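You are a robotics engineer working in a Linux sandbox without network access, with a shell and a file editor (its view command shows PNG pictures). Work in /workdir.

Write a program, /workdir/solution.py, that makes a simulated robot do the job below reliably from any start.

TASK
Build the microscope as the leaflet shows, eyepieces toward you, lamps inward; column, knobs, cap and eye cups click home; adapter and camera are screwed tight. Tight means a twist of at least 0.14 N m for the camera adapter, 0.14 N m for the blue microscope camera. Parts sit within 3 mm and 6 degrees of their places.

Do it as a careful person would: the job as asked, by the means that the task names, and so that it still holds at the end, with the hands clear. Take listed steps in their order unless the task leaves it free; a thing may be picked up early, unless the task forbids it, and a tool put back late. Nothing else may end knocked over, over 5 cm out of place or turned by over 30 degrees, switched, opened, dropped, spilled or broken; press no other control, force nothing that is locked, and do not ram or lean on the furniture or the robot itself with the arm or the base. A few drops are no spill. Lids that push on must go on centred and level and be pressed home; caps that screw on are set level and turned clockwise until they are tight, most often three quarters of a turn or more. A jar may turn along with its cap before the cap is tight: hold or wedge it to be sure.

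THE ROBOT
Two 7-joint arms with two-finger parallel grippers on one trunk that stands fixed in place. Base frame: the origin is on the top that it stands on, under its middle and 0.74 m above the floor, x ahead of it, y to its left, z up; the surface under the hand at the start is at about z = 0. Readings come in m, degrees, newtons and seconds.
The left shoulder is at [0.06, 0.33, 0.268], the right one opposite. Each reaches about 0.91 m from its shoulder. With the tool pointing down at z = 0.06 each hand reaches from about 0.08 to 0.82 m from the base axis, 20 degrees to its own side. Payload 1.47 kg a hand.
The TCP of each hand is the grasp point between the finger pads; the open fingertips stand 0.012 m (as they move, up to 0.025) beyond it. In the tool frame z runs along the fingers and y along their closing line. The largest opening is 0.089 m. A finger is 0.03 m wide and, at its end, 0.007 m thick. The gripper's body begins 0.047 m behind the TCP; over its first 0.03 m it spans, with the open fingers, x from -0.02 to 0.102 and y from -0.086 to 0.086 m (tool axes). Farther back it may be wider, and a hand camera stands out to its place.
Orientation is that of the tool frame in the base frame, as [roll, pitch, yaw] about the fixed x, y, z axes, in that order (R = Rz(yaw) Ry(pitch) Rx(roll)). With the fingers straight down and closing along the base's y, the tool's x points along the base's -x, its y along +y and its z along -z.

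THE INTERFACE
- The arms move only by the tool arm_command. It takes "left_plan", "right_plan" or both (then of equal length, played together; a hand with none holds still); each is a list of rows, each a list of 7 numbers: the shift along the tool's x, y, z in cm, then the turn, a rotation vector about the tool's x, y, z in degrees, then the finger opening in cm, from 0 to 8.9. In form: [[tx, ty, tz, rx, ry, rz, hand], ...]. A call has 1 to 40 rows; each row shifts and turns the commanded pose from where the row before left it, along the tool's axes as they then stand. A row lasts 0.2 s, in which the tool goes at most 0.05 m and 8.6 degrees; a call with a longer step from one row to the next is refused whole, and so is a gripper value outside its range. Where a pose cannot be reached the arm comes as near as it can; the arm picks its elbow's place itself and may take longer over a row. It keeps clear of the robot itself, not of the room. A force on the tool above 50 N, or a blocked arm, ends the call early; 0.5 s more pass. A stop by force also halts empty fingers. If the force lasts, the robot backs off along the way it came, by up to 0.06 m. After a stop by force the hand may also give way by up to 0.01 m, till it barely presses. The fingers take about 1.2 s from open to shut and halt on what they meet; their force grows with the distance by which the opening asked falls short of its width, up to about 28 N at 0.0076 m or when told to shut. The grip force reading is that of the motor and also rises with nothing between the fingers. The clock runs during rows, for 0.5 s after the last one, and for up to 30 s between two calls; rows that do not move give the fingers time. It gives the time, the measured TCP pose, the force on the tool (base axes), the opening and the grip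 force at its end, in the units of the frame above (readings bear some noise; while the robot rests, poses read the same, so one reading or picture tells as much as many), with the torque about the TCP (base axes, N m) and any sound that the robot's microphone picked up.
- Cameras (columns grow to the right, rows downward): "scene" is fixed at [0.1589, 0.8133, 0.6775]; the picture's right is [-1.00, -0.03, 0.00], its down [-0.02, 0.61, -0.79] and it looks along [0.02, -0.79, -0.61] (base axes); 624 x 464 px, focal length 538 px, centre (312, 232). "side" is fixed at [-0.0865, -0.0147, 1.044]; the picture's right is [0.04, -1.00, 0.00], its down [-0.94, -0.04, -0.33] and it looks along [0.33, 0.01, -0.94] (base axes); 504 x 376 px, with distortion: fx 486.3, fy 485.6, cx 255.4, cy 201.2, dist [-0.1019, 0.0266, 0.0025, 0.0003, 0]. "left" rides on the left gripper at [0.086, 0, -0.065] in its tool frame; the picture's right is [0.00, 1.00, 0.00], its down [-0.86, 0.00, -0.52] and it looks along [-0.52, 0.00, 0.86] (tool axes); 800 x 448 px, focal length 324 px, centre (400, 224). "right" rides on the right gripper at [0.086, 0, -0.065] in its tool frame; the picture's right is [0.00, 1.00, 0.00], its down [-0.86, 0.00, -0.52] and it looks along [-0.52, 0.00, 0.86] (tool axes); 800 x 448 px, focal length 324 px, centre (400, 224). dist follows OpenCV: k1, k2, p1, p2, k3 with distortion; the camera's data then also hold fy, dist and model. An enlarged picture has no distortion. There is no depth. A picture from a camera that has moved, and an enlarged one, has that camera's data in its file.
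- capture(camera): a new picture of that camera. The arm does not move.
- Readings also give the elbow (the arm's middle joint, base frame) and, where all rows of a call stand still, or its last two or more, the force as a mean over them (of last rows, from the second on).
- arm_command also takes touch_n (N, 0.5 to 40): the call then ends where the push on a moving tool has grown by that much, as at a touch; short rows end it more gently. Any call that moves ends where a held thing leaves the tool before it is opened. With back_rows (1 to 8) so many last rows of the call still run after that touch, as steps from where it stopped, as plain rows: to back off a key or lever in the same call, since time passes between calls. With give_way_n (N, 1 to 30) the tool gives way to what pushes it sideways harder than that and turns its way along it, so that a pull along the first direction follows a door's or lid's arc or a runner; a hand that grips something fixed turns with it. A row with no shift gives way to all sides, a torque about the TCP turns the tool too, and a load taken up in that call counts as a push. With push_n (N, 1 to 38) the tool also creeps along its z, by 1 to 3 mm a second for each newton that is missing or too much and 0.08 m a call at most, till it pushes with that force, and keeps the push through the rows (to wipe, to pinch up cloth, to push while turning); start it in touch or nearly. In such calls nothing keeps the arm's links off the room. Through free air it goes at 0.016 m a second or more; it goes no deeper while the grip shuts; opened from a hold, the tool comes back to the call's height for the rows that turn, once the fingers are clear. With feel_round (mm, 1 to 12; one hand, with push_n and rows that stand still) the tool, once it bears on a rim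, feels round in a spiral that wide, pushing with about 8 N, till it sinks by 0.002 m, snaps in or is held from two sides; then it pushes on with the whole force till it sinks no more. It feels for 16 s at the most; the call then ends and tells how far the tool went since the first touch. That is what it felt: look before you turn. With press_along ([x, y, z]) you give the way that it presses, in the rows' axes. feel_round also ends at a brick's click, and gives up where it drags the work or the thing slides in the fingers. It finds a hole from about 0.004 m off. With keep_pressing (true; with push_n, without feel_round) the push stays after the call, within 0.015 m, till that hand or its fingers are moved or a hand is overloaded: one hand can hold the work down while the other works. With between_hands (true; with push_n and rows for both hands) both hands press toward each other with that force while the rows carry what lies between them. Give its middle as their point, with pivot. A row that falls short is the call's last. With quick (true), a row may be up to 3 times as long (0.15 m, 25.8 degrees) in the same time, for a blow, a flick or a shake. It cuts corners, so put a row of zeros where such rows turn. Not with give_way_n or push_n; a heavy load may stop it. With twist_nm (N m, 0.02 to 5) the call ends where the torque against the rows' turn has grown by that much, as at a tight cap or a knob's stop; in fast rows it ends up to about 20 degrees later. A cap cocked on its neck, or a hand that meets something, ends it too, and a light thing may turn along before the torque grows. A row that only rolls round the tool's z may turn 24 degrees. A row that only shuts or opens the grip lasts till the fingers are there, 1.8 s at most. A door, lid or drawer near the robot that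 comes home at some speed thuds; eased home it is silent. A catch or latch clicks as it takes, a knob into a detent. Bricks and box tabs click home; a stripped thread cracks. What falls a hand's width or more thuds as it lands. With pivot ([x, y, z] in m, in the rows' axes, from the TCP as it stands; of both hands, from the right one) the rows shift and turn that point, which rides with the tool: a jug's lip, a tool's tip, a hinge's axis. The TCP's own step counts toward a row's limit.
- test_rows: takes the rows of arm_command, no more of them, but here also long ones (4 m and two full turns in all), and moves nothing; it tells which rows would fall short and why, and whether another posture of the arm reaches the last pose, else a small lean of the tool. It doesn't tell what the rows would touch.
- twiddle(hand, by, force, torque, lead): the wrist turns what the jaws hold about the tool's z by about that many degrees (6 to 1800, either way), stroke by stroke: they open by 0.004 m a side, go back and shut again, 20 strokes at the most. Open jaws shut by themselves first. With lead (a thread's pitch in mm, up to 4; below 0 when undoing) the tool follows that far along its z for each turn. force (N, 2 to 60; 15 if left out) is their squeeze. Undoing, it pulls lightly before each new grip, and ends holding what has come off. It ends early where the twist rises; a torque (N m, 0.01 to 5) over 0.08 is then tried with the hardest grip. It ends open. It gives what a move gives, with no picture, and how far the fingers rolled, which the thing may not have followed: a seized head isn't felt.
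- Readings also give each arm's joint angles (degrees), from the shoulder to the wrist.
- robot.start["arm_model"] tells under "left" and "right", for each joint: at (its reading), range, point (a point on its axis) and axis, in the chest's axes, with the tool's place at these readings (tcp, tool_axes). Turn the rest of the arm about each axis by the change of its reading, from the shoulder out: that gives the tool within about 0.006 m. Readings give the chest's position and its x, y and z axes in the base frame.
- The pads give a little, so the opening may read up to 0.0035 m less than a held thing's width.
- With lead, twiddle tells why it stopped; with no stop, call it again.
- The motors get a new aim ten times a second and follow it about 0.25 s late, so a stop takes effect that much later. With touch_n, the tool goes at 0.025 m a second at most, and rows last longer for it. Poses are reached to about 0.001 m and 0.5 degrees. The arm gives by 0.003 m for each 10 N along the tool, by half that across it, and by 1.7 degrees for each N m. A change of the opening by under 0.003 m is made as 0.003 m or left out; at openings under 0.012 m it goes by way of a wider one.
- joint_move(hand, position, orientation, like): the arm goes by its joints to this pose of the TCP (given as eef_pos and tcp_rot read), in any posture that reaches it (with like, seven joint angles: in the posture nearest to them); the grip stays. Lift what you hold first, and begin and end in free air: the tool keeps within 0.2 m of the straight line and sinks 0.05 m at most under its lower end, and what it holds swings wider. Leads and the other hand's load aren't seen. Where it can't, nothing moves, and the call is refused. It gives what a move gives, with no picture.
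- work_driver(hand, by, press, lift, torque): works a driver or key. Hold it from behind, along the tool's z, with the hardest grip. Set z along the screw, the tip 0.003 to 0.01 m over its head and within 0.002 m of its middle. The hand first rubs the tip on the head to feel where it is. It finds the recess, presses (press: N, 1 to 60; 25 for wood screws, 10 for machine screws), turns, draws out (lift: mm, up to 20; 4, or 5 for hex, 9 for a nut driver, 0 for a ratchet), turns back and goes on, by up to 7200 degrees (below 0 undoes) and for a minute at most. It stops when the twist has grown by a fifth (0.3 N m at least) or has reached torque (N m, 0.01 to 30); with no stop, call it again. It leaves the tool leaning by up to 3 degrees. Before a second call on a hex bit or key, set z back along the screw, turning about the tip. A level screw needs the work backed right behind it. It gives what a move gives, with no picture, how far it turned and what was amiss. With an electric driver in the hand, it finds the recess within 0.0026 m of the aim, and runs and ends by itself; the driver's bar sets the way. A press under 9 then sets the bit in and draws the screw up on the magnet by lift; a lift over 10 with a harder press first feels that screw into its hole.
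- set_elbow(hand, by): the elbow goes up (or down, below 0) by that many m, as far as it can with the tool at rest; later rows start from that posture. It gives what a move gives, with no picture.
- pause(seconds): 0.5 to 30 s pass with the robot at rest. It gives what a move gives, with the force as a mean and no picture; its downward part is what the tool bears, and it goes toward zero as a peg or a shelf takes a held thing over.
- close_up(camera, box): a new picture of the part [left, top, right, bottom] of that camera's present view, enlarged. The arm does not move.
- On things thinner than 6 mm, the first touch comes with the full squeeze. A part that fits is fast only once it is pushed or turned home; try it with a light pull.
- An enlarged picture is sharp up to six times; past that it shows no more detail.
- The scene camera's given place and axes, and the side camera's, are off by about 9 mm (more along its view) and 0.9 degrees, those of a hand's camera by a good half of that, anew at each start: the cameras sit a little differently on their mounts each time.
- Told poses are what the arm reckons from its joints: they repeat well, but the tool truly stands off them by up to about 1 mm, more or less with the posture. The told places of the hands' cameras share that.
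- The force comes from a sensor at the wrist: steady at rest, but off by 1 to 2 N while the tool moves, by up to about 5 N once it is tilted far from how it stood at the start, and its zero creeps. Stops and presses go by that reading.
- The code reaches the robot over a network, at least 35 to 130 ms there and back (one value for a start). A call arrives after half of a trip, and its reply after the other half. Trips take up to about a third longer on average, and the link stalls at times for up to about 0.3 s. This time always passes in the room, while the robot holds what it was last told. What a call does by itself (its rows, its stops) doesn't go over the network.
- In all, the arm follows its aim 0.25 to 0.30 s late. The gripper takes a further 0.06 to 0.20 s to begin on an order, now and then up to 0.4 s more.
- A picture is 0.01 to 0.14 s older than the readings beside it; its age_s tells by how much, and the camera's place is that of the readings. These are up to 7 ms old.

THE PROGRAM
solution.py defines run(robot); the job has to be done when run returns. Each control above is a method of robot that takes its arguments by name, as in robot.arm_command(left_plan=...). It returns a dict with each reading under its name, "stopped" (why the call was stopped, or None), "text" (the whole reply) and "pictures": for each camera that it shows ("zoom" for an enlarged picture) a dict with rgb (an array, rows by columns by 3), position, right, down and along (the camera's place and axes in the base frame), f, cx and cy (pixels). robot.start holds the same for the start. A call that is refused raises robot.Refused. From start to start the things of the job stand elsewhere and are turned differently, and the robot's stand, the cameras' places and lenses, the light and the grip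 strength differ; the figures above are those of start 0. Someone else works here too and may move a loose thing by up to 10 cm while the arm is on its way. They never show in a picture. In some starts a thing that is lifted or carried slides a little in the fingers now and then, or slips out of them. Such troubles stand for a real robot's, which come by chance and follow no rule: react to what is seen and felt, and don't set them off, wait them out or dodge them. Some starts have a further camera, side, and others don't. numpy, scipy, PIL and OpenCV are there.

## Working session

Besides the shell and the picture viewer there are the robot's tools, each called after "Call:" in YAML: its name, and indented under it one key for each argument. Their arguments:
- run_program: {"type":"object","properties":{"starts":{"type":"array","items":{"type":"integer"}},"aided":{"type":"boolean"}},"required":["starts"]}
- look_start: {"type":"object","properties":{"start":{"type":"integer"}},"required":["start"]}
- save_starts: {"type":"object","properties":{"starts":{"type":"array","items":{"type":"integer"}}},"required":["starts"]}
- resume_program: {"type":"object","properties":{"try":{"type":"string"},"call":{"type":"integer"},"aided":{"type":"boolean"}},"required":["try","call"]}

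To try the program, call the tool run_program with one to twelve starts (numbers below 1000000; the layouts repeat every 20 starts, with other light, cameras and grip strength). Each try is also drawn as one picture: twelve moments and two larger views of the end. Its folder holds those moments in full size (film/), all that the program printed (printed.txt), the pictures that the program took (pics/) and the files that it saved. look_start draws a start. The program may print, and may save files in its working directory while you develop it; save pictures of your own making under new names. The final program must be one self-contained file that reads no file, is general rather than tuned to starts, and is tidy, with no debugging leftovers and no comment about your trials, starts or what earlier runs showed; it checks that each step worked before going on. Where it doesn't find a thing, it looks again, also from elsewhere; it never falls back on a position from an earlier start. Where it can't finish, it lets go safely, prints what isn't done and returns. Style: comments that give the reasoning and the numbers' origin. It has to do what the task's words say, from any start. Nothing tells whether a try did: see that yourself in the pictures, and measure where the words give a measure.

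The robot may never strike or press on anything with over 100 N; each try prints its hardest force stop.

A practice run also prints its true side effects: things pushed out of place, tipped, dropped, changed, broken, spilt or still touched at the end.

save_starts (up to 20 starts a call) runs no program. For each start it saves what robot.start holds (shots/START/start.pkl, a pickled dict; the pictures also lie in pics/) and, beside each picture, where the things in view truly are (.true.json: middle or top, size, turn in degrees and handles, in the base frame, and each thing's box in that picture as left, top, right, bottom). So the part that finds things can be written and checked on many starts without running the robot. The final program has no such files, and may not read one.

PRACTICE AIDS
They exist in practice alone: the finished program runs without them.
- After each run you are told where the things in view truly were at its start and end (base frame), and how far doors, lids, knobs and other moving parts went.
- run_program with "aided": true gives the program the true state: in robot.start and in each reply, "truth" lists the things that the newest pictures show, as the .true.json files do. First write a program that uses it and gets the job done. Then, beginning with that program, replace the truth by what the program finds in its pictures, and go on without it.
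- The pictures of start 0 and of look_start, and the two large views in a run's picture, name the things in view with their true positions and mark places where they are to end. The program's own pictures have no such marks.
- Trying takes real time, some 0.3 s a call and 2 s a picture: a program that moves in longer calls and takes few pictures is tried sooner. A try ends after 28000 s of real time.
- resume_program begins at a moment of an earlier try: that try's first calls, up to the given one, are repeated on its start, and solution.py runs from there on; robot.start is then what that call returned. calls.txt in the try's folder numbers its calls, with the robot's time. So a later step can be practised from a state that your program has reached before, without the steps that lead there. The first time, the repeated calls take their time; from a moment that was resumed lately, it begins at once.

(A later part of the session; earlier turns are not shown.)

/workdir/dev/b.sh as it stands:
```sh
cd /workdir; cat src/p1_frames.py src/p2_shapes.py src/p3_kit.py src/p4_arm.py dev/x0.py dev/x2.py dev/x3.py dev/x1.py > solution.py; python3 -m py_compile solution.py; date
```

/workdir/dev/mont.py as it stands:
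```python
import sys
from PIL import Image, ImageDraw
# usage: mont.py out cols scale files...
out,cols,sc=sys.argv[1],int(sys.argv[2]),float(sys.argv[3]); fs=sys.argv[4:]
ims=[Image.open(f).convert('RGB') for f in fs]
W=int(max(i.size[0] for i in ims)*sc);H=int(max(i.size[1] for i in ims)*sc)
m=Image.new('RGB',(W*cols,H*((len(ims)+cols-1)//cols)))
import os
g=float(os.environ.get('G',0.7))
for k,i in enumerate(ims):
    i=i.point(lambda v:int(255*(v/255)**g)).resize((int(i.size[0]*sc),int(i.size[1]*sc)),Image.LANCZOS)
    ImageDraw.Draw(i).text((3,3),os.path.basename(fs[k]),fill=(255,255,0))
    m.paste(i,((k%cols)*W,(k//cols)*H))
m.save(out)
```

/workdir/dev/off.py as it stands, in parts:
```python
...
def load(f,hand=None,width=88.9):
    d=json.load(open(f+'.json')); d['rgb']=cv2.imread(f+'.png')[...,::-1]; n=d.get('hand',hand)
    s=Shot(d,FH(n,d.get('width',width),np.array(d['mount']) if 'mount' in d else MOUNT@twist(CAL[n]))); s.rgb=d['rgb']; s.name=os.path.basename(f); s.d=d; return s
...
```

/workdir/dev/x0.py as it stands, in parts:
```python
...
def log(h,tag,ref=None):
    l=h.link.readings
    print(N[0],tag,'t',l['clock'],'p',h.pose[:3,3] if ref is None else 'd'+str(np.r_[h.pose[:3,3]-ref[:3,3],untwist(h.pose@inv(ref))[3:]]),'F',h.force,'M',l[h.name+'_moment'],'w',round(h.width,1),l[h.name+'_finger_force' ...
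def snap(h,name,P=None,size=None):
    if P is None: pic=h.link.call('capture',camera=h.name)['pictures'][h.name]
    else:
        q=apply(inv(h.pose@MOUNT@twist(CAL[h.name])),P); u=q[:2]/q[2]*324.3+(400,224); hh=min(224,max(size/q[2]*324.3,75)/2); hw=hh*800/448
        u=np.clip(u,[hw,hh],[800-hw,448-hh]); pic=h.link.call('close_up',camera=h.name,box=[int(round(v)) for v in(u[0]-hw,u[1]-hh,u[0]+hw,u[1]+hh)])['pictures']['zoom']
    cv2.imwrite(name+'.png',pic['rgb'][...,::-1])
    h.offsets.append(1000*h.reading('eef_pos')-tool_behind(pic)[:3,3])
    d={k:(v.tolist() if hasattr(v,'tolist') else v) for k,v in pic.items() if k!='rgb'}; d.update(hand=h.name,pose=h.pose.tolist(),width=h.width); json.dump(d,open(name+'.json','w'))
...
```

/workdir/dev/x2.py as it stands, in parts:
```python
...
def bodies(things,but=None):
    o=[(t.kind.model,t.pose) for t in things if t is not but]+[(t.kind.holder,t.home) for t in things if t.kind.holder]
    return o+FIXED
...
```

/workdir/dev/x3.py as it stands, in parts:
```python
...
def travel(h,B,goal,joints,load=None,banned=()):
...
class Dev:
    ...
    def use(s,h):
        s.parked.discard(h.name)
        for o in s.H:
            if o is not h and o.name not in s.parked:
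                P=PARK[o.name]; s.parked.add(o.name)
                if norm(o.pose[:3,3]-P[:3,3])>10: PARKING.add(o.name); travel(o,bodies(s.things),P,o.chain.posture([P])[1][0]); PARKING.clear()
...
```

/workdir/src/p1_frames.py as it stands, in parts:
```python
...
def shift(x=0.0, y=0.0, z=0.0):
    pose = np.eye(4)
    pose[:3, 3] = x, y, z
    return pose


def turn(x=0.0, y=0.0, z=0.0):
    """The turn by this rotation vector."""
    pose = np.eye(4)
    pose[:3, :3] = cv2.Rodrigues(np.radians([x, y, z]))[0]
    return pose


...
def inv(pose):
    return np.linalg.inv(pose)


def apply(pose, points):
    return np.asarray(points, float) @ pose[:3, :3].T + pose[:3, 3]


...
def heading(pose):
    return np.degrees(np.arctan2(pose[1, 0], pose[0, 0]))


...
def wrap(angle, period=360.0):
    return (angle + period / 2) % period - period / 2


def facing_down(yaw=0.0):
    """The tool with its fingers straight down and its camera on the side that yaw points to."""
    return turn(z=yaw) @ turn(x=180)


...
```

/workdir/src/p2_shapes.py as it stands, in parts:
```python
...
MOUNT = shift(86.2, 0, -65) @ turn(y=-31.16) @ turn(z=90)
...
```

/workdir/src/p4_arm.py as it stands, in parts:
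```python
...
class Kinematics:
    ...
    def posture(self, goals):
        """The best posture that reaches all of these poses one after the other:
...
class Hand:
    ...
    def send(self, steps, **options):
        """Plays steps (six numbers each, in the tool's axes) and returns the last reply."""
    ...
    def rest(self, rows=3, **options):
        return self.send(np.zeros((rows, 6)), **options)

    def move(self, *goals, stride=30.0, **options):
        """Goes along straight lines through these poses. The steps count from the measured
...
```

View /workdir/runs/013_start0/film.png

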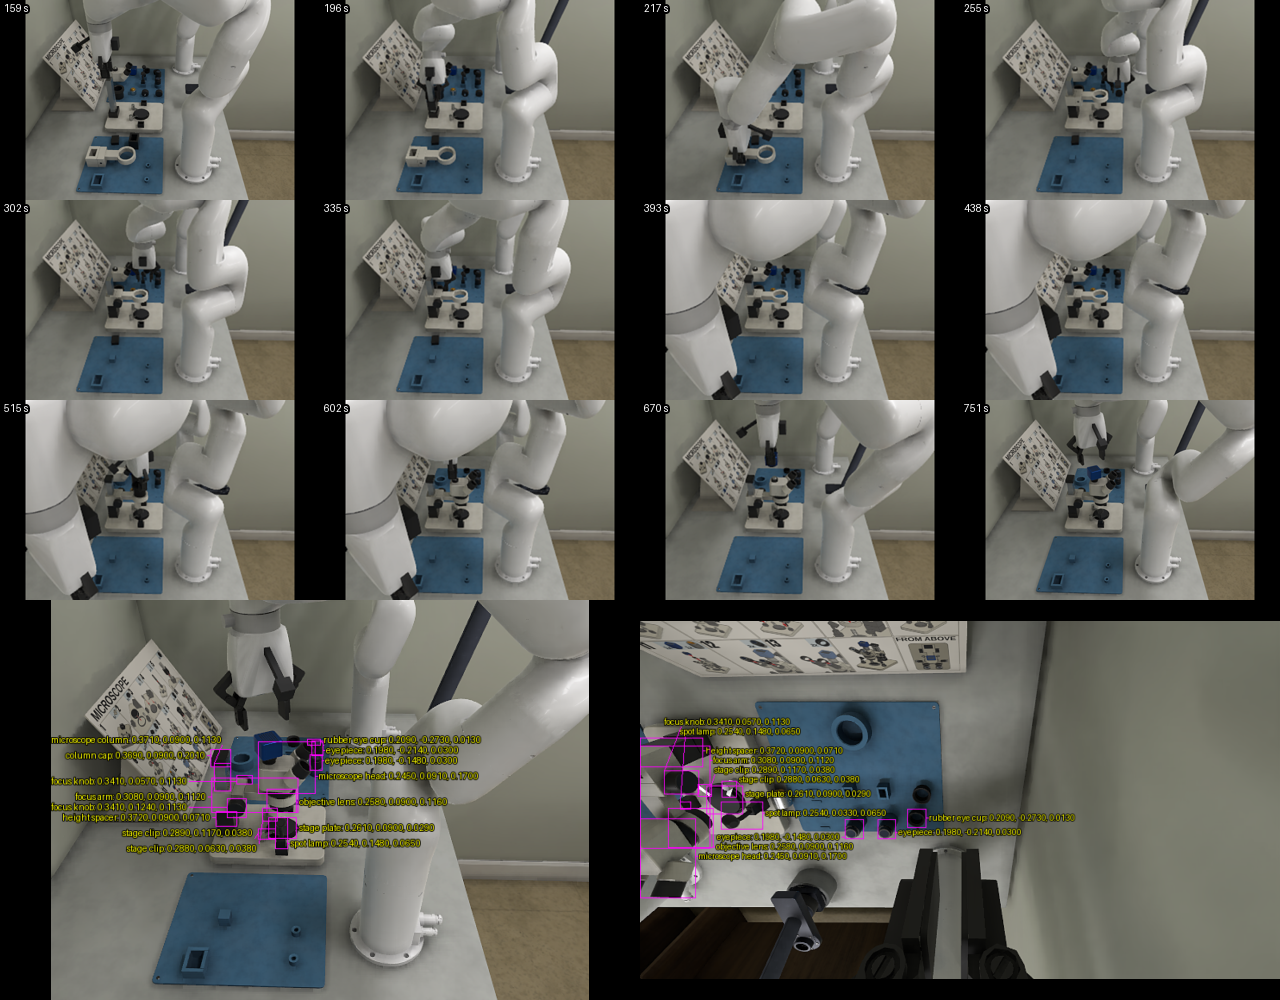

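```bash
cd /workdir/runs/013_start0; G=0.6 python3 ../../dev/mont.py ../../pics/a.png 3 0.66 cap_{a,d,e}.png lamp1_{a,b,d}.png lamp1_e.png obj_{a,b,d,e}.png head_a.png; G=0.6 python3 ../../dev/mont.py ../../pics/b.png 3 0.66 head_{b,c,d,e}.png adapter_{a,b,d,t,s0}.png camera_{a,b,d}.png; python3 -c "
import json
for t in json.load(open('/workdir/shots/0/pics/000_scene.true.json')) if 0 else []: print(t)
"; ls /workdir/shots/0 /workdir/shots/0/pics
```

```text
/workdir/shots/0:
pics
start.pkl

/workdir/shots/0/pics:
000_left.json
000_left.png
000_left.true.json
000_right.json
000_right.png
000_right.true.json
000_scene.json
000_scene.png
000_scene.true.json
000_side.json
000_side.png
000_side.true.json
```

View /workdir/pics/a.png

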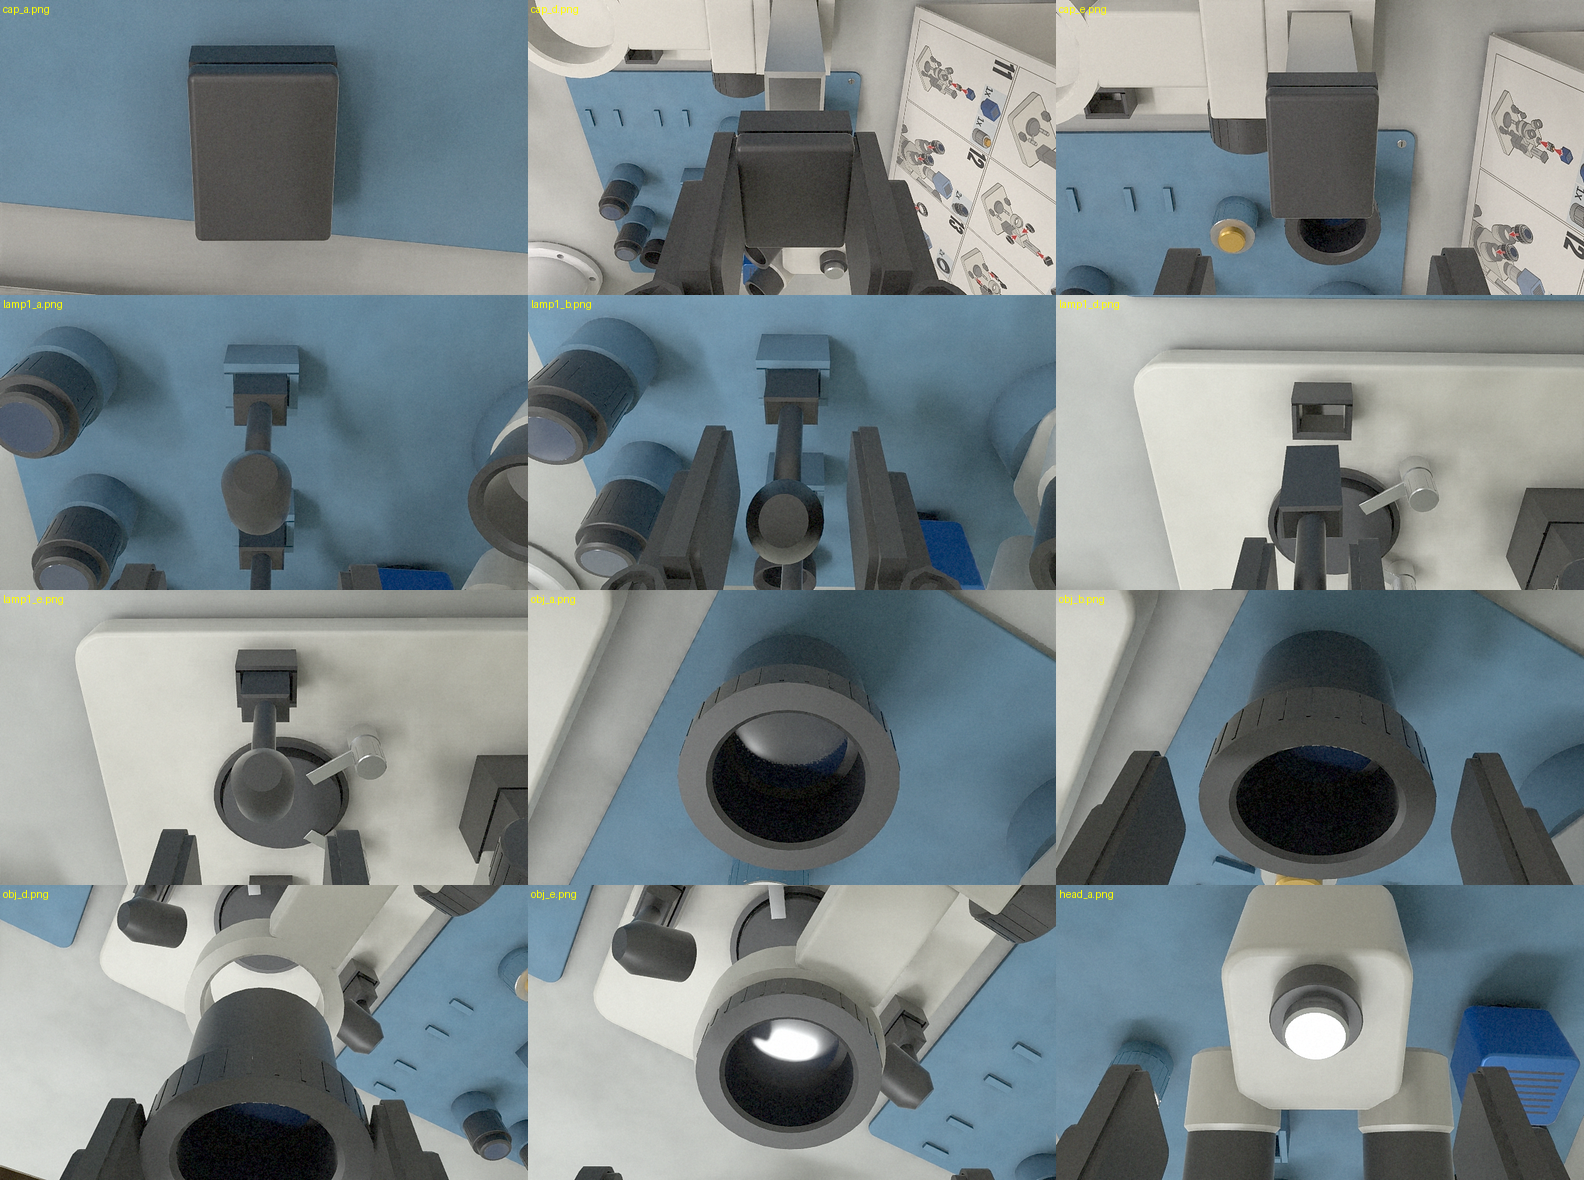

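View /workdir/pics/b.png

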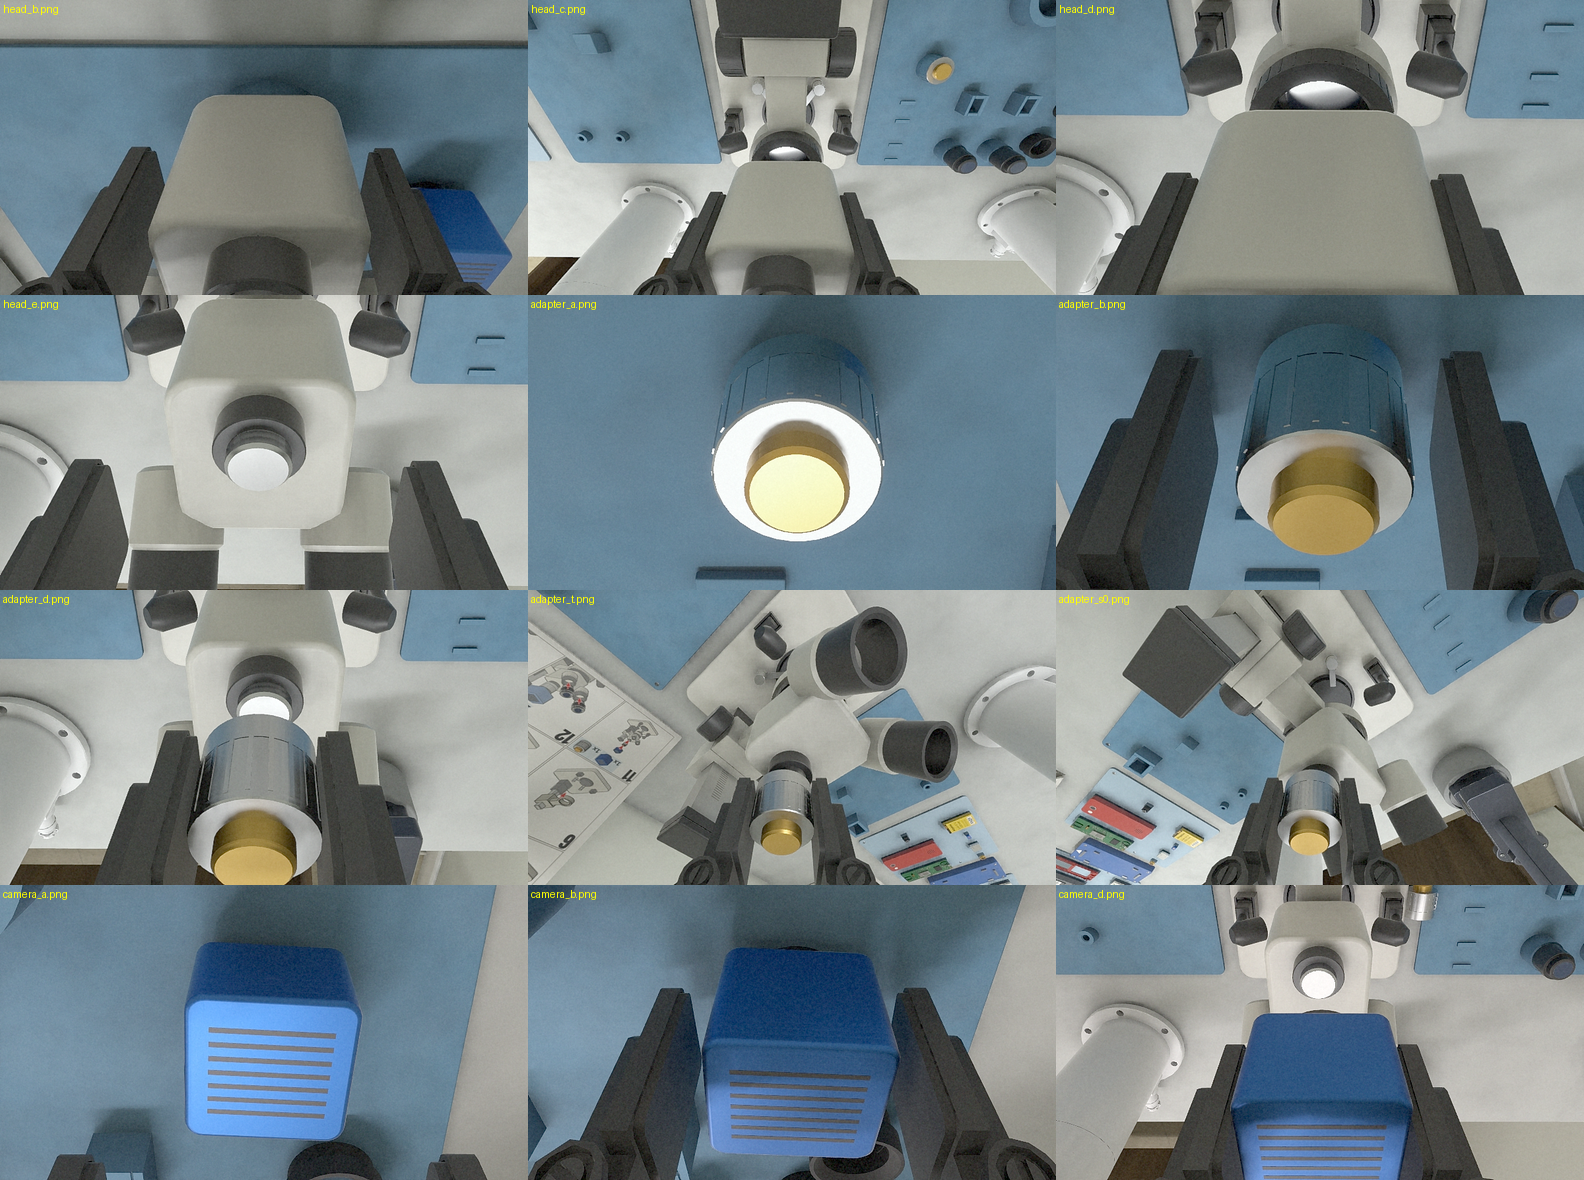

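```bash
cd /workdir; python3 -c "
import json
for t in json.load(open('shots/0/pics/000_scene.true.json')): print(t)
" | cut -c1-260; cat runs/005_start0/printed.txt | head -20 | cut -c1-200; cat runs/005_start0/v04_0.json; sed -n 1,40p dev/t1.py; cat dev/m4.py | head -60
```

```text
time_s
things
0 left t 2.1 p [0.3293, 0.0847, 0.1699] r [-179.9, -30.9, -179.8] F [-0.2, 0.3, -0.1] M [-0.04, -0.02, 0.03] w 0.0889 ff 0.0 stop None q [27.2, 4.6, 5.0, 121.5, 15.9, 81.0, -153.9]
     ["left joints allow a turn about the tool's z of: [20.0, -330.0]"]
1 left t 5.4 p [0.2766, 0.0849, 0.1687] r [-179.8, 0.1, -180.0] F [0.3, -0.2, 0.3] M [0.04, 0.04, 0.01] w 0.0889 ff 0.1 stop None q [33.0, -24.8, 15.1, 150.5, 7.9, 53.6, -138.0]
     ["left joints allow a turn about the tool's z of: [40.0, -350.0]"]
2 left t 9.2 p [0.2679, 0.1228, 0.1688] r [180.0, -0.2, 120.1] F [0.3, -0.2, 0.0] M [0.02, 0.04, 0.01] w 0.0889 ff 0.0 stop None q [80.9, -37.7, -34.5, 154.9, -23.6, 60.0, -175.2]
     ["left joints allow a turn about the tool's z of: [40.0, -360.0]"]
3 left t 14.6 p [0.2682, 0.048, 0.1685] r [-179.8, 0.0, -120.0] F [0.1, 0.1, 0.1] M [-0.02, 0.01, 0.01] w 0.0889 ff 0.0 stop None q [67.0, -19.3, -13.1, 146.3, -5.5, 52.5, -61.9]
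     ["left joints allow a turn about the tool's z of: [160.0, -250.0]"]
4 left t 20.3 p [0.3287, 0.3104, 0.2502] r [-179.9, -30.9, 179.9] F [-0.1, -0.5, -0.3] M [0.08, 0.02, -0.03] w 0.0889 ff 0.1 stop None q [71.5, -28.6, -58.9, 125.7, -13.0, 100.1, -156.5]
     ["left joints allow a turn about the tool's z of: [100.0, -350.0]"]
5 left t 24.4 p [0.2344, 0.3104, 0.254] r [179.8, 0.1, -180.0] F [0.1, -0.1, 0.0] M [0.01, 0.03, 0.0] w 0.0889 ff 0.1 stop None q [48.7, -74.2, -23.8, 156.3, -23.1, 96.0, -140.7]
     ["left joints allow a turn about the tool's z of: [100.0, -280.0]"]
6 left t 29.6 p [0.2575, 0.3994, 0.2539] r [-179.9, 0.1, 110.0] F [0.1, 0.0, -0.2] M [0.01, 0.03, 0.01] w 0.0889 ff 0.1 stop None q [102.5, -114.7, -26.5, 143.3, -45.1, 145.1, -175.3]
     ["left joints allow a turn about the tool's z of: [0.0, -360.0]"]
7 right t 36.4 p [0.319, -0.1702, 0.1994] r [180.0, -31.0, 180.0] F [0.0, -0.7, -1.2] M [0.08, 0.08, -0.04] w 0.0889 ff 0.0 stop None q [-68.9, -46.4, 75.2, 124.8, 38.7, 106.1, 165.9]
     ["right joints allow a turn about the tool's z of: [50.0, -360.0]"]
8 right t 41.9 p [0.2605, -0.1705, 0.2113] r [179.9, 0.1, 179.8] F [0.2, -0.1, -0.2] M [0.01, 0.03, 0.0] w 0.0889 ff 0.0 stop None q [-35.6, -80.5, 49.2, 150.9, 49.5, 99.7, 166.6]
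     ["right joints allow a turn about the tool's z of: [10.0, -360.0]"]
9 right t 48.2 p [0.2662, -0.2347, 0.2111] r [-180.0, -0.2, -110.0] F [0.0, 0.0, -0.2] M [0.0, 0.0, 0.0] w 0.0889 ff 0.2 stop None q [-23.4, -66.0, 36.7, 157.4, 33.0, 84.7, 99.9]
     ["right joints allow a turn about the tool's z of: [90.0, -360.0]"]
{"position": [0.2881, 0.3105, 0.35], "right": [0.0007, 1.0, -0.0026], "down": [1.0, -0.0007, 0.0048], "along": [0.0048, -0.0026, -1.0], "f": 1591.5, "cx": 377.9, "cy": -176.0, "age_s": 0.028}exec(open('/workdir/dev/off.py').read())
_a=np.arctan2(.5174,.8557); M0=np.array([[0,1,0],[-np.cos(_a),0,-np.sin(_a)],[-np.sin(_a),0,np.cos(_a)]]).T; print(np.abs(M0-MOUNT[:3,:3]).max())
d='/workdir/runs/008_start0/'
COL=Model(Box(20,30,(0,176),SHINY,edges=False),*[Stroke((x,y,0),(x,y,176)) for x in(10,-10) for y in(15,-15)],Rim((18,28),178))
ims=[]
for n,m,p,sp in(('plate_a',PLATE.model,shift(199,269,4),(3,3,1,.01,.01,.01)),('plate_b',PLATE.model,shift(199,269,4),(3,3,1,.01,.01,.01)),('plate_d',BASE.model,shift(260,90,24),(3,3,1,.01,.01,1)),('clip1_d',BASE.model,shift(260,90,24),(3,3,1,.01,.01,1)),('clip2_d',BASE.model,shift(260,90,24),(3,3,1,.01,.01,1)),('column_d',BASE.model,shift(260,90,24),(3,3,1,.01,.01,1)),
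   ('clip1_a',CLIP.on_tray,shift(215,335,6),(3,3,1,.01,.01,3)),('clip1_b',CLIP.on_tray,shift(215,335,6),(3,3,1,.01,.01,3)),('clip2_a',CLIP.on_tray,shift(215,390,6),(3,3,1,.01,.01,3)),('column_a',COL,shift(370,402,4),(3,3,1,1,1,1)),('column_b',COL,shift(370,402,4),(3,3,1,1,1,1)),('column_e',COL,shift(373,90,24),(3,3,1,1,1,1))):
    s=load(d+n); t=time.time(); q,met=refine(m,p,[s],sp); print(n,untwist(q),round(met,2),apply(q,(0,0,178)) if m is COL else '',round(time.time()-t,2)); ims.append(overlay(s,[(m,q)]))
sheet(ims,cols=3,sc=.66)
from m3 import *
def fingers(p,sh):
    w=sh.w; o=[]; dz=np.sqrt(55**2-(35.465-(88.9-w)/2)**2)-42.04; tip=p['tip']+dz
    for s in(1,-1):
        y=lambda v:s*(w/2+v+p['dw']*(w-45)/45)
        o+=[line((p['fx'],y(p['yo']),tip-3),(p['fx'],y(p['yo']),tip-16)),line((p['fx']-.6,y(2),tip-.6),(p['fx']-.6,y(6),tip-.6))]
        if w>15: o+=[line((-12,y(p['yi']),tip-p['pz']),(12,y(p['yi']),tip-p['pz'])),line((-p['px'],y(p['yi']),tip-5),(-p['px'],y(p['yi']),tip-32))]
    return put(tool(sh),o)
def both(p,sh):
    if hasattr(sh,'w'): return fingers(p,sh)
    q=dict(p); q.update({k:p[k+sh.hand[0]] for k in('X','Y','z','yaw')}); return base(q)
par.update(tip=12,fx=16,yo=7,yi=0,pz=1,px=15,dw=0,Xl=260,Yl=89.5,zl=24.3,yawl=0,Xr=261,Yr=89.4,zr=25.2,yawr=0)
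cal={'left':np.array([-0.505, -1.047, 8.069, 0.427, -0.095, 0.136]),'right':np.array([4.374, -3.869, 5.062, 0.178, -0.13, -0.587])}
F={**load('Lf*','left'),**load('Rf*','right')}
for k,s in F.items(): s.w={'8':88.9,'5':50,'2':19.9,'0':0}[k[2]]
fp=['tip','fx','yo','yi','pz','px','dw']
if __name__=='__main__':
    par,_=fit(fingers,par,['tip','yo','pz','yi'],list(F.values())[:5],cal,rngs=(2,1.5,1,.5))
    S={**load('Lc?_?','left'),**load('Rc?_?','right')}
    par,cal=fit(both,par,fp+[k+h for k in('X','Y','z','yaw') for h in 'lr'],list(F.values())+list(S.values()),cal,['left','right'],rngs=(1.5,1,.5,.3))
    draw([F[k] for k in('Lf8.9a','Rf8.9b','Lf5','Rf2')],lambda sh:fingers(par,sh),'../pics/m1.png')
```

```bash
cd /workdir; python3 -c "
import json
for t in json.load(open('shots/0/pics/000_scene.true.json'))['things']: print(t)
" | cut -c1-260; cd runs/005_start0;  G=0.7 python3 ../../dev/mont.py ../../pics/a.png 2 1 v04.png v05.png v06.png v07.png v08.png v09.png
```

```text
{'name': 'stage plate', 'centre': [0.199, 0.269, 0.009], 'size': [0.058, 0.058, 0.01], 'yaw': -99.0, 'tilt': 0, 'foot_top_z': [0.004, 0.014], 'box': [279, 334, 316, 366]}
{'name': 'stage clip', 'centre': [0.203, 0.335, 0.019], 'size': [0.013, 0.036, 0.025], 'yaw': -90.0, 'tilt': 0, 'foot_top_z': [0.006, 0.031], 'box': [279, 372, 305, 386]}
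{'name': 'stage clip', 'centre': [0.203, 0.39, 0.019], 'size': [0.013, 0.036, 0.025], 'yaw': -90.0, 'tilt': 0, 'foot_top_z': [0.006, 0.031], 'box': [276, 405, 303, 419]}
{'name': 'spot lamp', 'centre': [0.272, -0.158, 0.045], 'size': [0.031, 0.02, 0.082], 'yaw': -90.0, 'tilt': 1, 'foot_top_z': [0.004, 0.086], 'box': [267, 166, 278, 195]}
{'name': 'spot lamp', 'centre': [0.272, -0.224, 0.045], 'size': [0.031, 0.02, 0.082], 'yaw': -90.0, 'tilt': 1, 'foot_top_z': [0.004, 0.086], 'box': [270, 151, 280, 179]}
{'name': 'height spacer', 'centre': [0.272, 0.239, 0.025], 'size': [0.044, 0.034, 0.042], 'yaw': -91.0, 'tilt': 0, 'foot_top_z': [0.004, 0.046], 'box': [239, 308, 265, 347]}
{'name': 'focus arm', 'centre': [0.34, 0.314, 0.026], 'size': [0.064, 0.164, 0.044], 'yaw': -90.0, 'tilt': 0, 'foot_top_z': [0.004, 0.048], 'box': [139, 339, 256, 387]}
{'name': 'objective lens', 'centre': [0.381, -0.056, 0.03], 'size': [0.058, 0.058, 0.052], 'yaw': -87.0, 'tilt': 0, 'foot_top_z': [0.004, 0.056], 'box': [199, 196, 229, 232]}
{'name': 'microscope head', 'centre': [0.379, -0.178, 0.056], 'size': [0.096, 0.102, 0.101], 'yaw': -90.0, 'tilt': 0, 'foot_top_z': [0.006, 0.107], 'box': [199, 144, 249, 190]}
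{'name': 'eyepiece', 'centre': [0.198, -0.148, 0.03], 'size': [0.03, 0.03, 0.049], 'yaw': -90.0, 'tilt': 0, 'foot_top_z': [0.005, 0.054], 'box': [300, 179, 314, 197]}
{'name': 'eyepiece', 'centre': [0.198, -0.214, 0.03], 'size': [0.03, 0.03, 0.049], 'yaw': -90.0, 'tilt': 0, 'foot_top_z': [0.005, 0.054], 'box': [301, 163, 315, 180]}
{'name': 'microscope column', 'centre': [0.37, 0.402, 0.093], 'size': [0.03, 0.02, 0.178], 'yaw': -90.0, 'tilt': 0, 'foot_top_z': [0.004, 0.182], 'box': [134, 331, 177, 427]}
{'name': 'focus knob', 'centre': [0.19, -0.075, 0.021], 'size': [0.034, 0.034, 0.028], 'yaw': 0.0, 'tilt': 90, 'foot_top_z': [0.001, 0.041], 'box': [301, 207, 318, 225]}
{'name': 'focus knob', 'centre': [0.256, -0.065, 0.021], 'size': [0.034, 0.034, 0.028], 'yaw': 0.0, 'tilt': 90, 'foot_top_z': [0.001, 0.041], 'box': [269, 207, 286, 225]}
{'name': 'column cap', 'centre': [0.348, 0.223, 0.011], 'size': [0.038, 0.028, 0.014], 'yaw': -83.0, 'tilt': 0, 'foot_top_z': [0.004, 0.018], 'box': [198, 314, 218, 337]}
{'name': 'rubber eye cup', 'centre': [0.209, -0.273, 0.013], 'size': [0.036, 0.036, 0.018], 'yaw': -88.0, 'tilt': 0, 'foot_top_z': [0.004, 0.022], 'box': [297, 161, 312, 174]}
```

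View /workdir/pics/a.png

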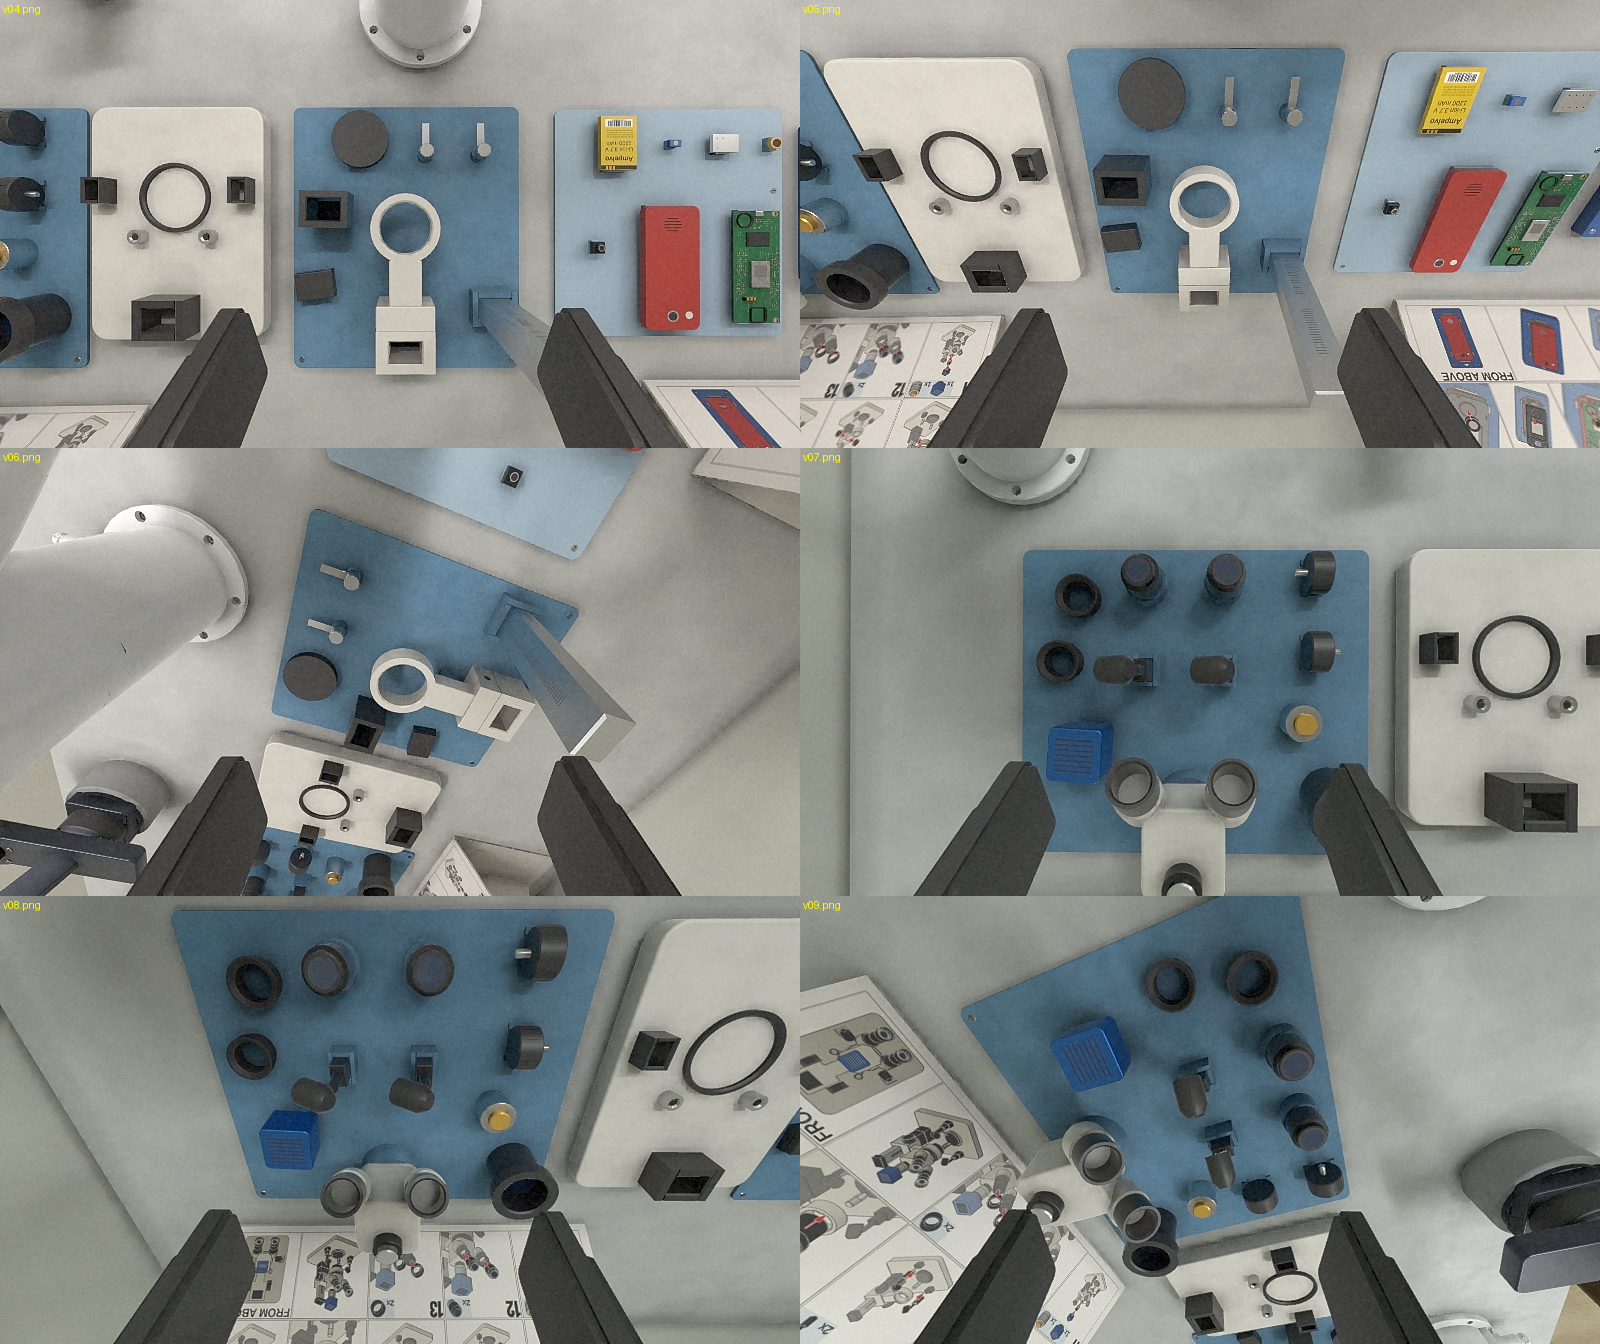

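```bash
cd /workdir; python3 - <<'E'
import pickle,numpy as np
for i in range(0,20,2):
    s=pickle.load(open(f'shots/{i}/start.pkl','rb'))
    print(i,s['left_eef_pos'],s['left_tcp_rot'],s['right_eef_pos'],s['right_tcp_rot'],s['chest position'],list(s['pictures']), s['pictures']['left']['rgb'].mean((0,1)).round())
E
cat > dev/x1.py <<'E'
def aimed(eye,target,yaw):
    """tool pose with camera at eye, looking straight down, camera side = yaw"""
    cam=shift(*eye)@turn(z=yaw+90)@turn(x=180)
    T=cam@inv(MOUNT)
    if abs(wrap(heading(T)-yaw))>90: T=cam@turn(z=180)@inv(MOUNT)
    return T
def run(robot):
    D=Dev(robot,0); l,r=D.H; B=bodies(D.things); import time
    for h,ys in((l,(380,250,120)),(r,(-260,-130,0))):
        D.use(h); t0=time.time()
        P=[aimed((310,y,380),None,180) for y in ys]
        travel(h,B,P[0],h.chain.posture(P)[1][0])
        for i,T in enumerate(P):
            if i: rr=h.move(T,stride=45); print(list(rr), list(rr.get('pictures',[])))
            log(h,'s',T); snap(h,f'{h.name[0]}s{i}')
        sg=1 if h is l else -1
        T=shift(290,90,235)@facing_down(-50+sg*120); q=h.chain.posture([T])[1][0]; travel(h,B,T,q)
        for i,w in enumerate((88.9,50,20)):
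            if i: h.opening=w; h.send([np.r_[0,0,0,0,0,sg*20.]]*6+[np.zeros(6)]*2)
            log(h,'c'); snap(h,f'{h.name[0]}c{i}',np.array([290,90,24.]),170); snap(h,f'{h.name[0]}f{i}',apply(h.pose,(0,0,8)),(w+40)*.56+10)
        h.opening=88.9; h.rest(2); print('real',time.time()-t0)
E
sh dev/b.sh
```

```text
0 [0.3907, 0.0286, 0.3361] [180.0, 0.0, -180.0] [0.4039, -0.3173, 0.2931] [179.8, 0.0, -180.0] [-0.0, -0.0001, 0.2681] ['scene', 'right', 'left', 'side'] [108. 108. 103.]
2 [0.3812, 0.0898, 0.288] [180.0, 0.0, 180.0] [0.3843, -0.2581, 0.3192] [180.0, 0.0, -180.0] [-0.0001, 0.0002, 0.2681] ['scene', 'right', 'left', 'side'] [102. 105. 102.]
4 [0.4615, 0.0344, 0.2771] [-180.0, 0.0, 180.0] [0.4251, -0.3599, 0.2879] [-180.0, 0.0, 180.0] [0.0001, -0.0, 0.268] ['scene', 'right', 'left', 'side'] [108. 108.  99.]
6 [0.489, 0.1192, 0.2683] [-180.0, 0.0, 179.9] [0.4312, -0.3149, 0.2452] [180.0, 0.0, 179.8] [-0.0001, 0.0002, 0.2678] ['scene', 'right', 'left', 'side'] [116. 114. 106.]
8 [0.4596, 0.057, 0.2246] [-180.0, 0.0, 180.0] [0.3942, -0.3352, 0.3271] [-180.0, 0.0, -180.0] [-0.0001, -0.0001, 0.268] ['scene', 'right', 'left', 'side'] [ 99. 113. 118.]
10 [0.3809, 0.0905, 0.3077] [180.0, 0.0, -180.0] [0.4055, -0.3423, 0.3541] [180.0, 0.1, -179.9] [-0.0, 0.0, 0.268] ['scene', 'right', 'left', 'side'] [108. 112. 111.]
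12 [0.4568, 0.0744, 0.2511] [-180.0, 0.0, -180.0] [0.3903, -0.2486, 0.341] [-180.0, -0.1, -179.9] [0.0, -0.0001, 0.2678] ['scene', 'right', 'left', 'side'] [115. 113. 105.]
14 [0.381, 0.0921, 0.2994] [-179.6, -0.1, -179.6] [0.3607, -0.2897, 0.3262] [-180.0, -0.1, -180.0] [0.0001, 0.0001, 0.2682] ['scene', 'right', 'left', 'side'] [118. 120. 117.]
16 [0.389, 0.0388, 0.2902] [179.8, 0.0, 180.0] [0.4214, -0.3462, 0.2571] [-180.0, 0.0, 180.0] [-0.0002, 0.0002, 0.2682] ['scene', 'right', 'left', 'side'] [109. 113. 108.]
18 [0.3898, 0.0407, 0.2951] [180.0, 0.0, -180.0] [0.3882, -0.2521, 0.3405] [180.0, 0.1, 180.0] [0.0, 0.0, 0.2678] ['scene', 'right', 'left', 'side'] [109. 122. 127.]
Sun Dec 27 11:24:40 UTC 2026
```

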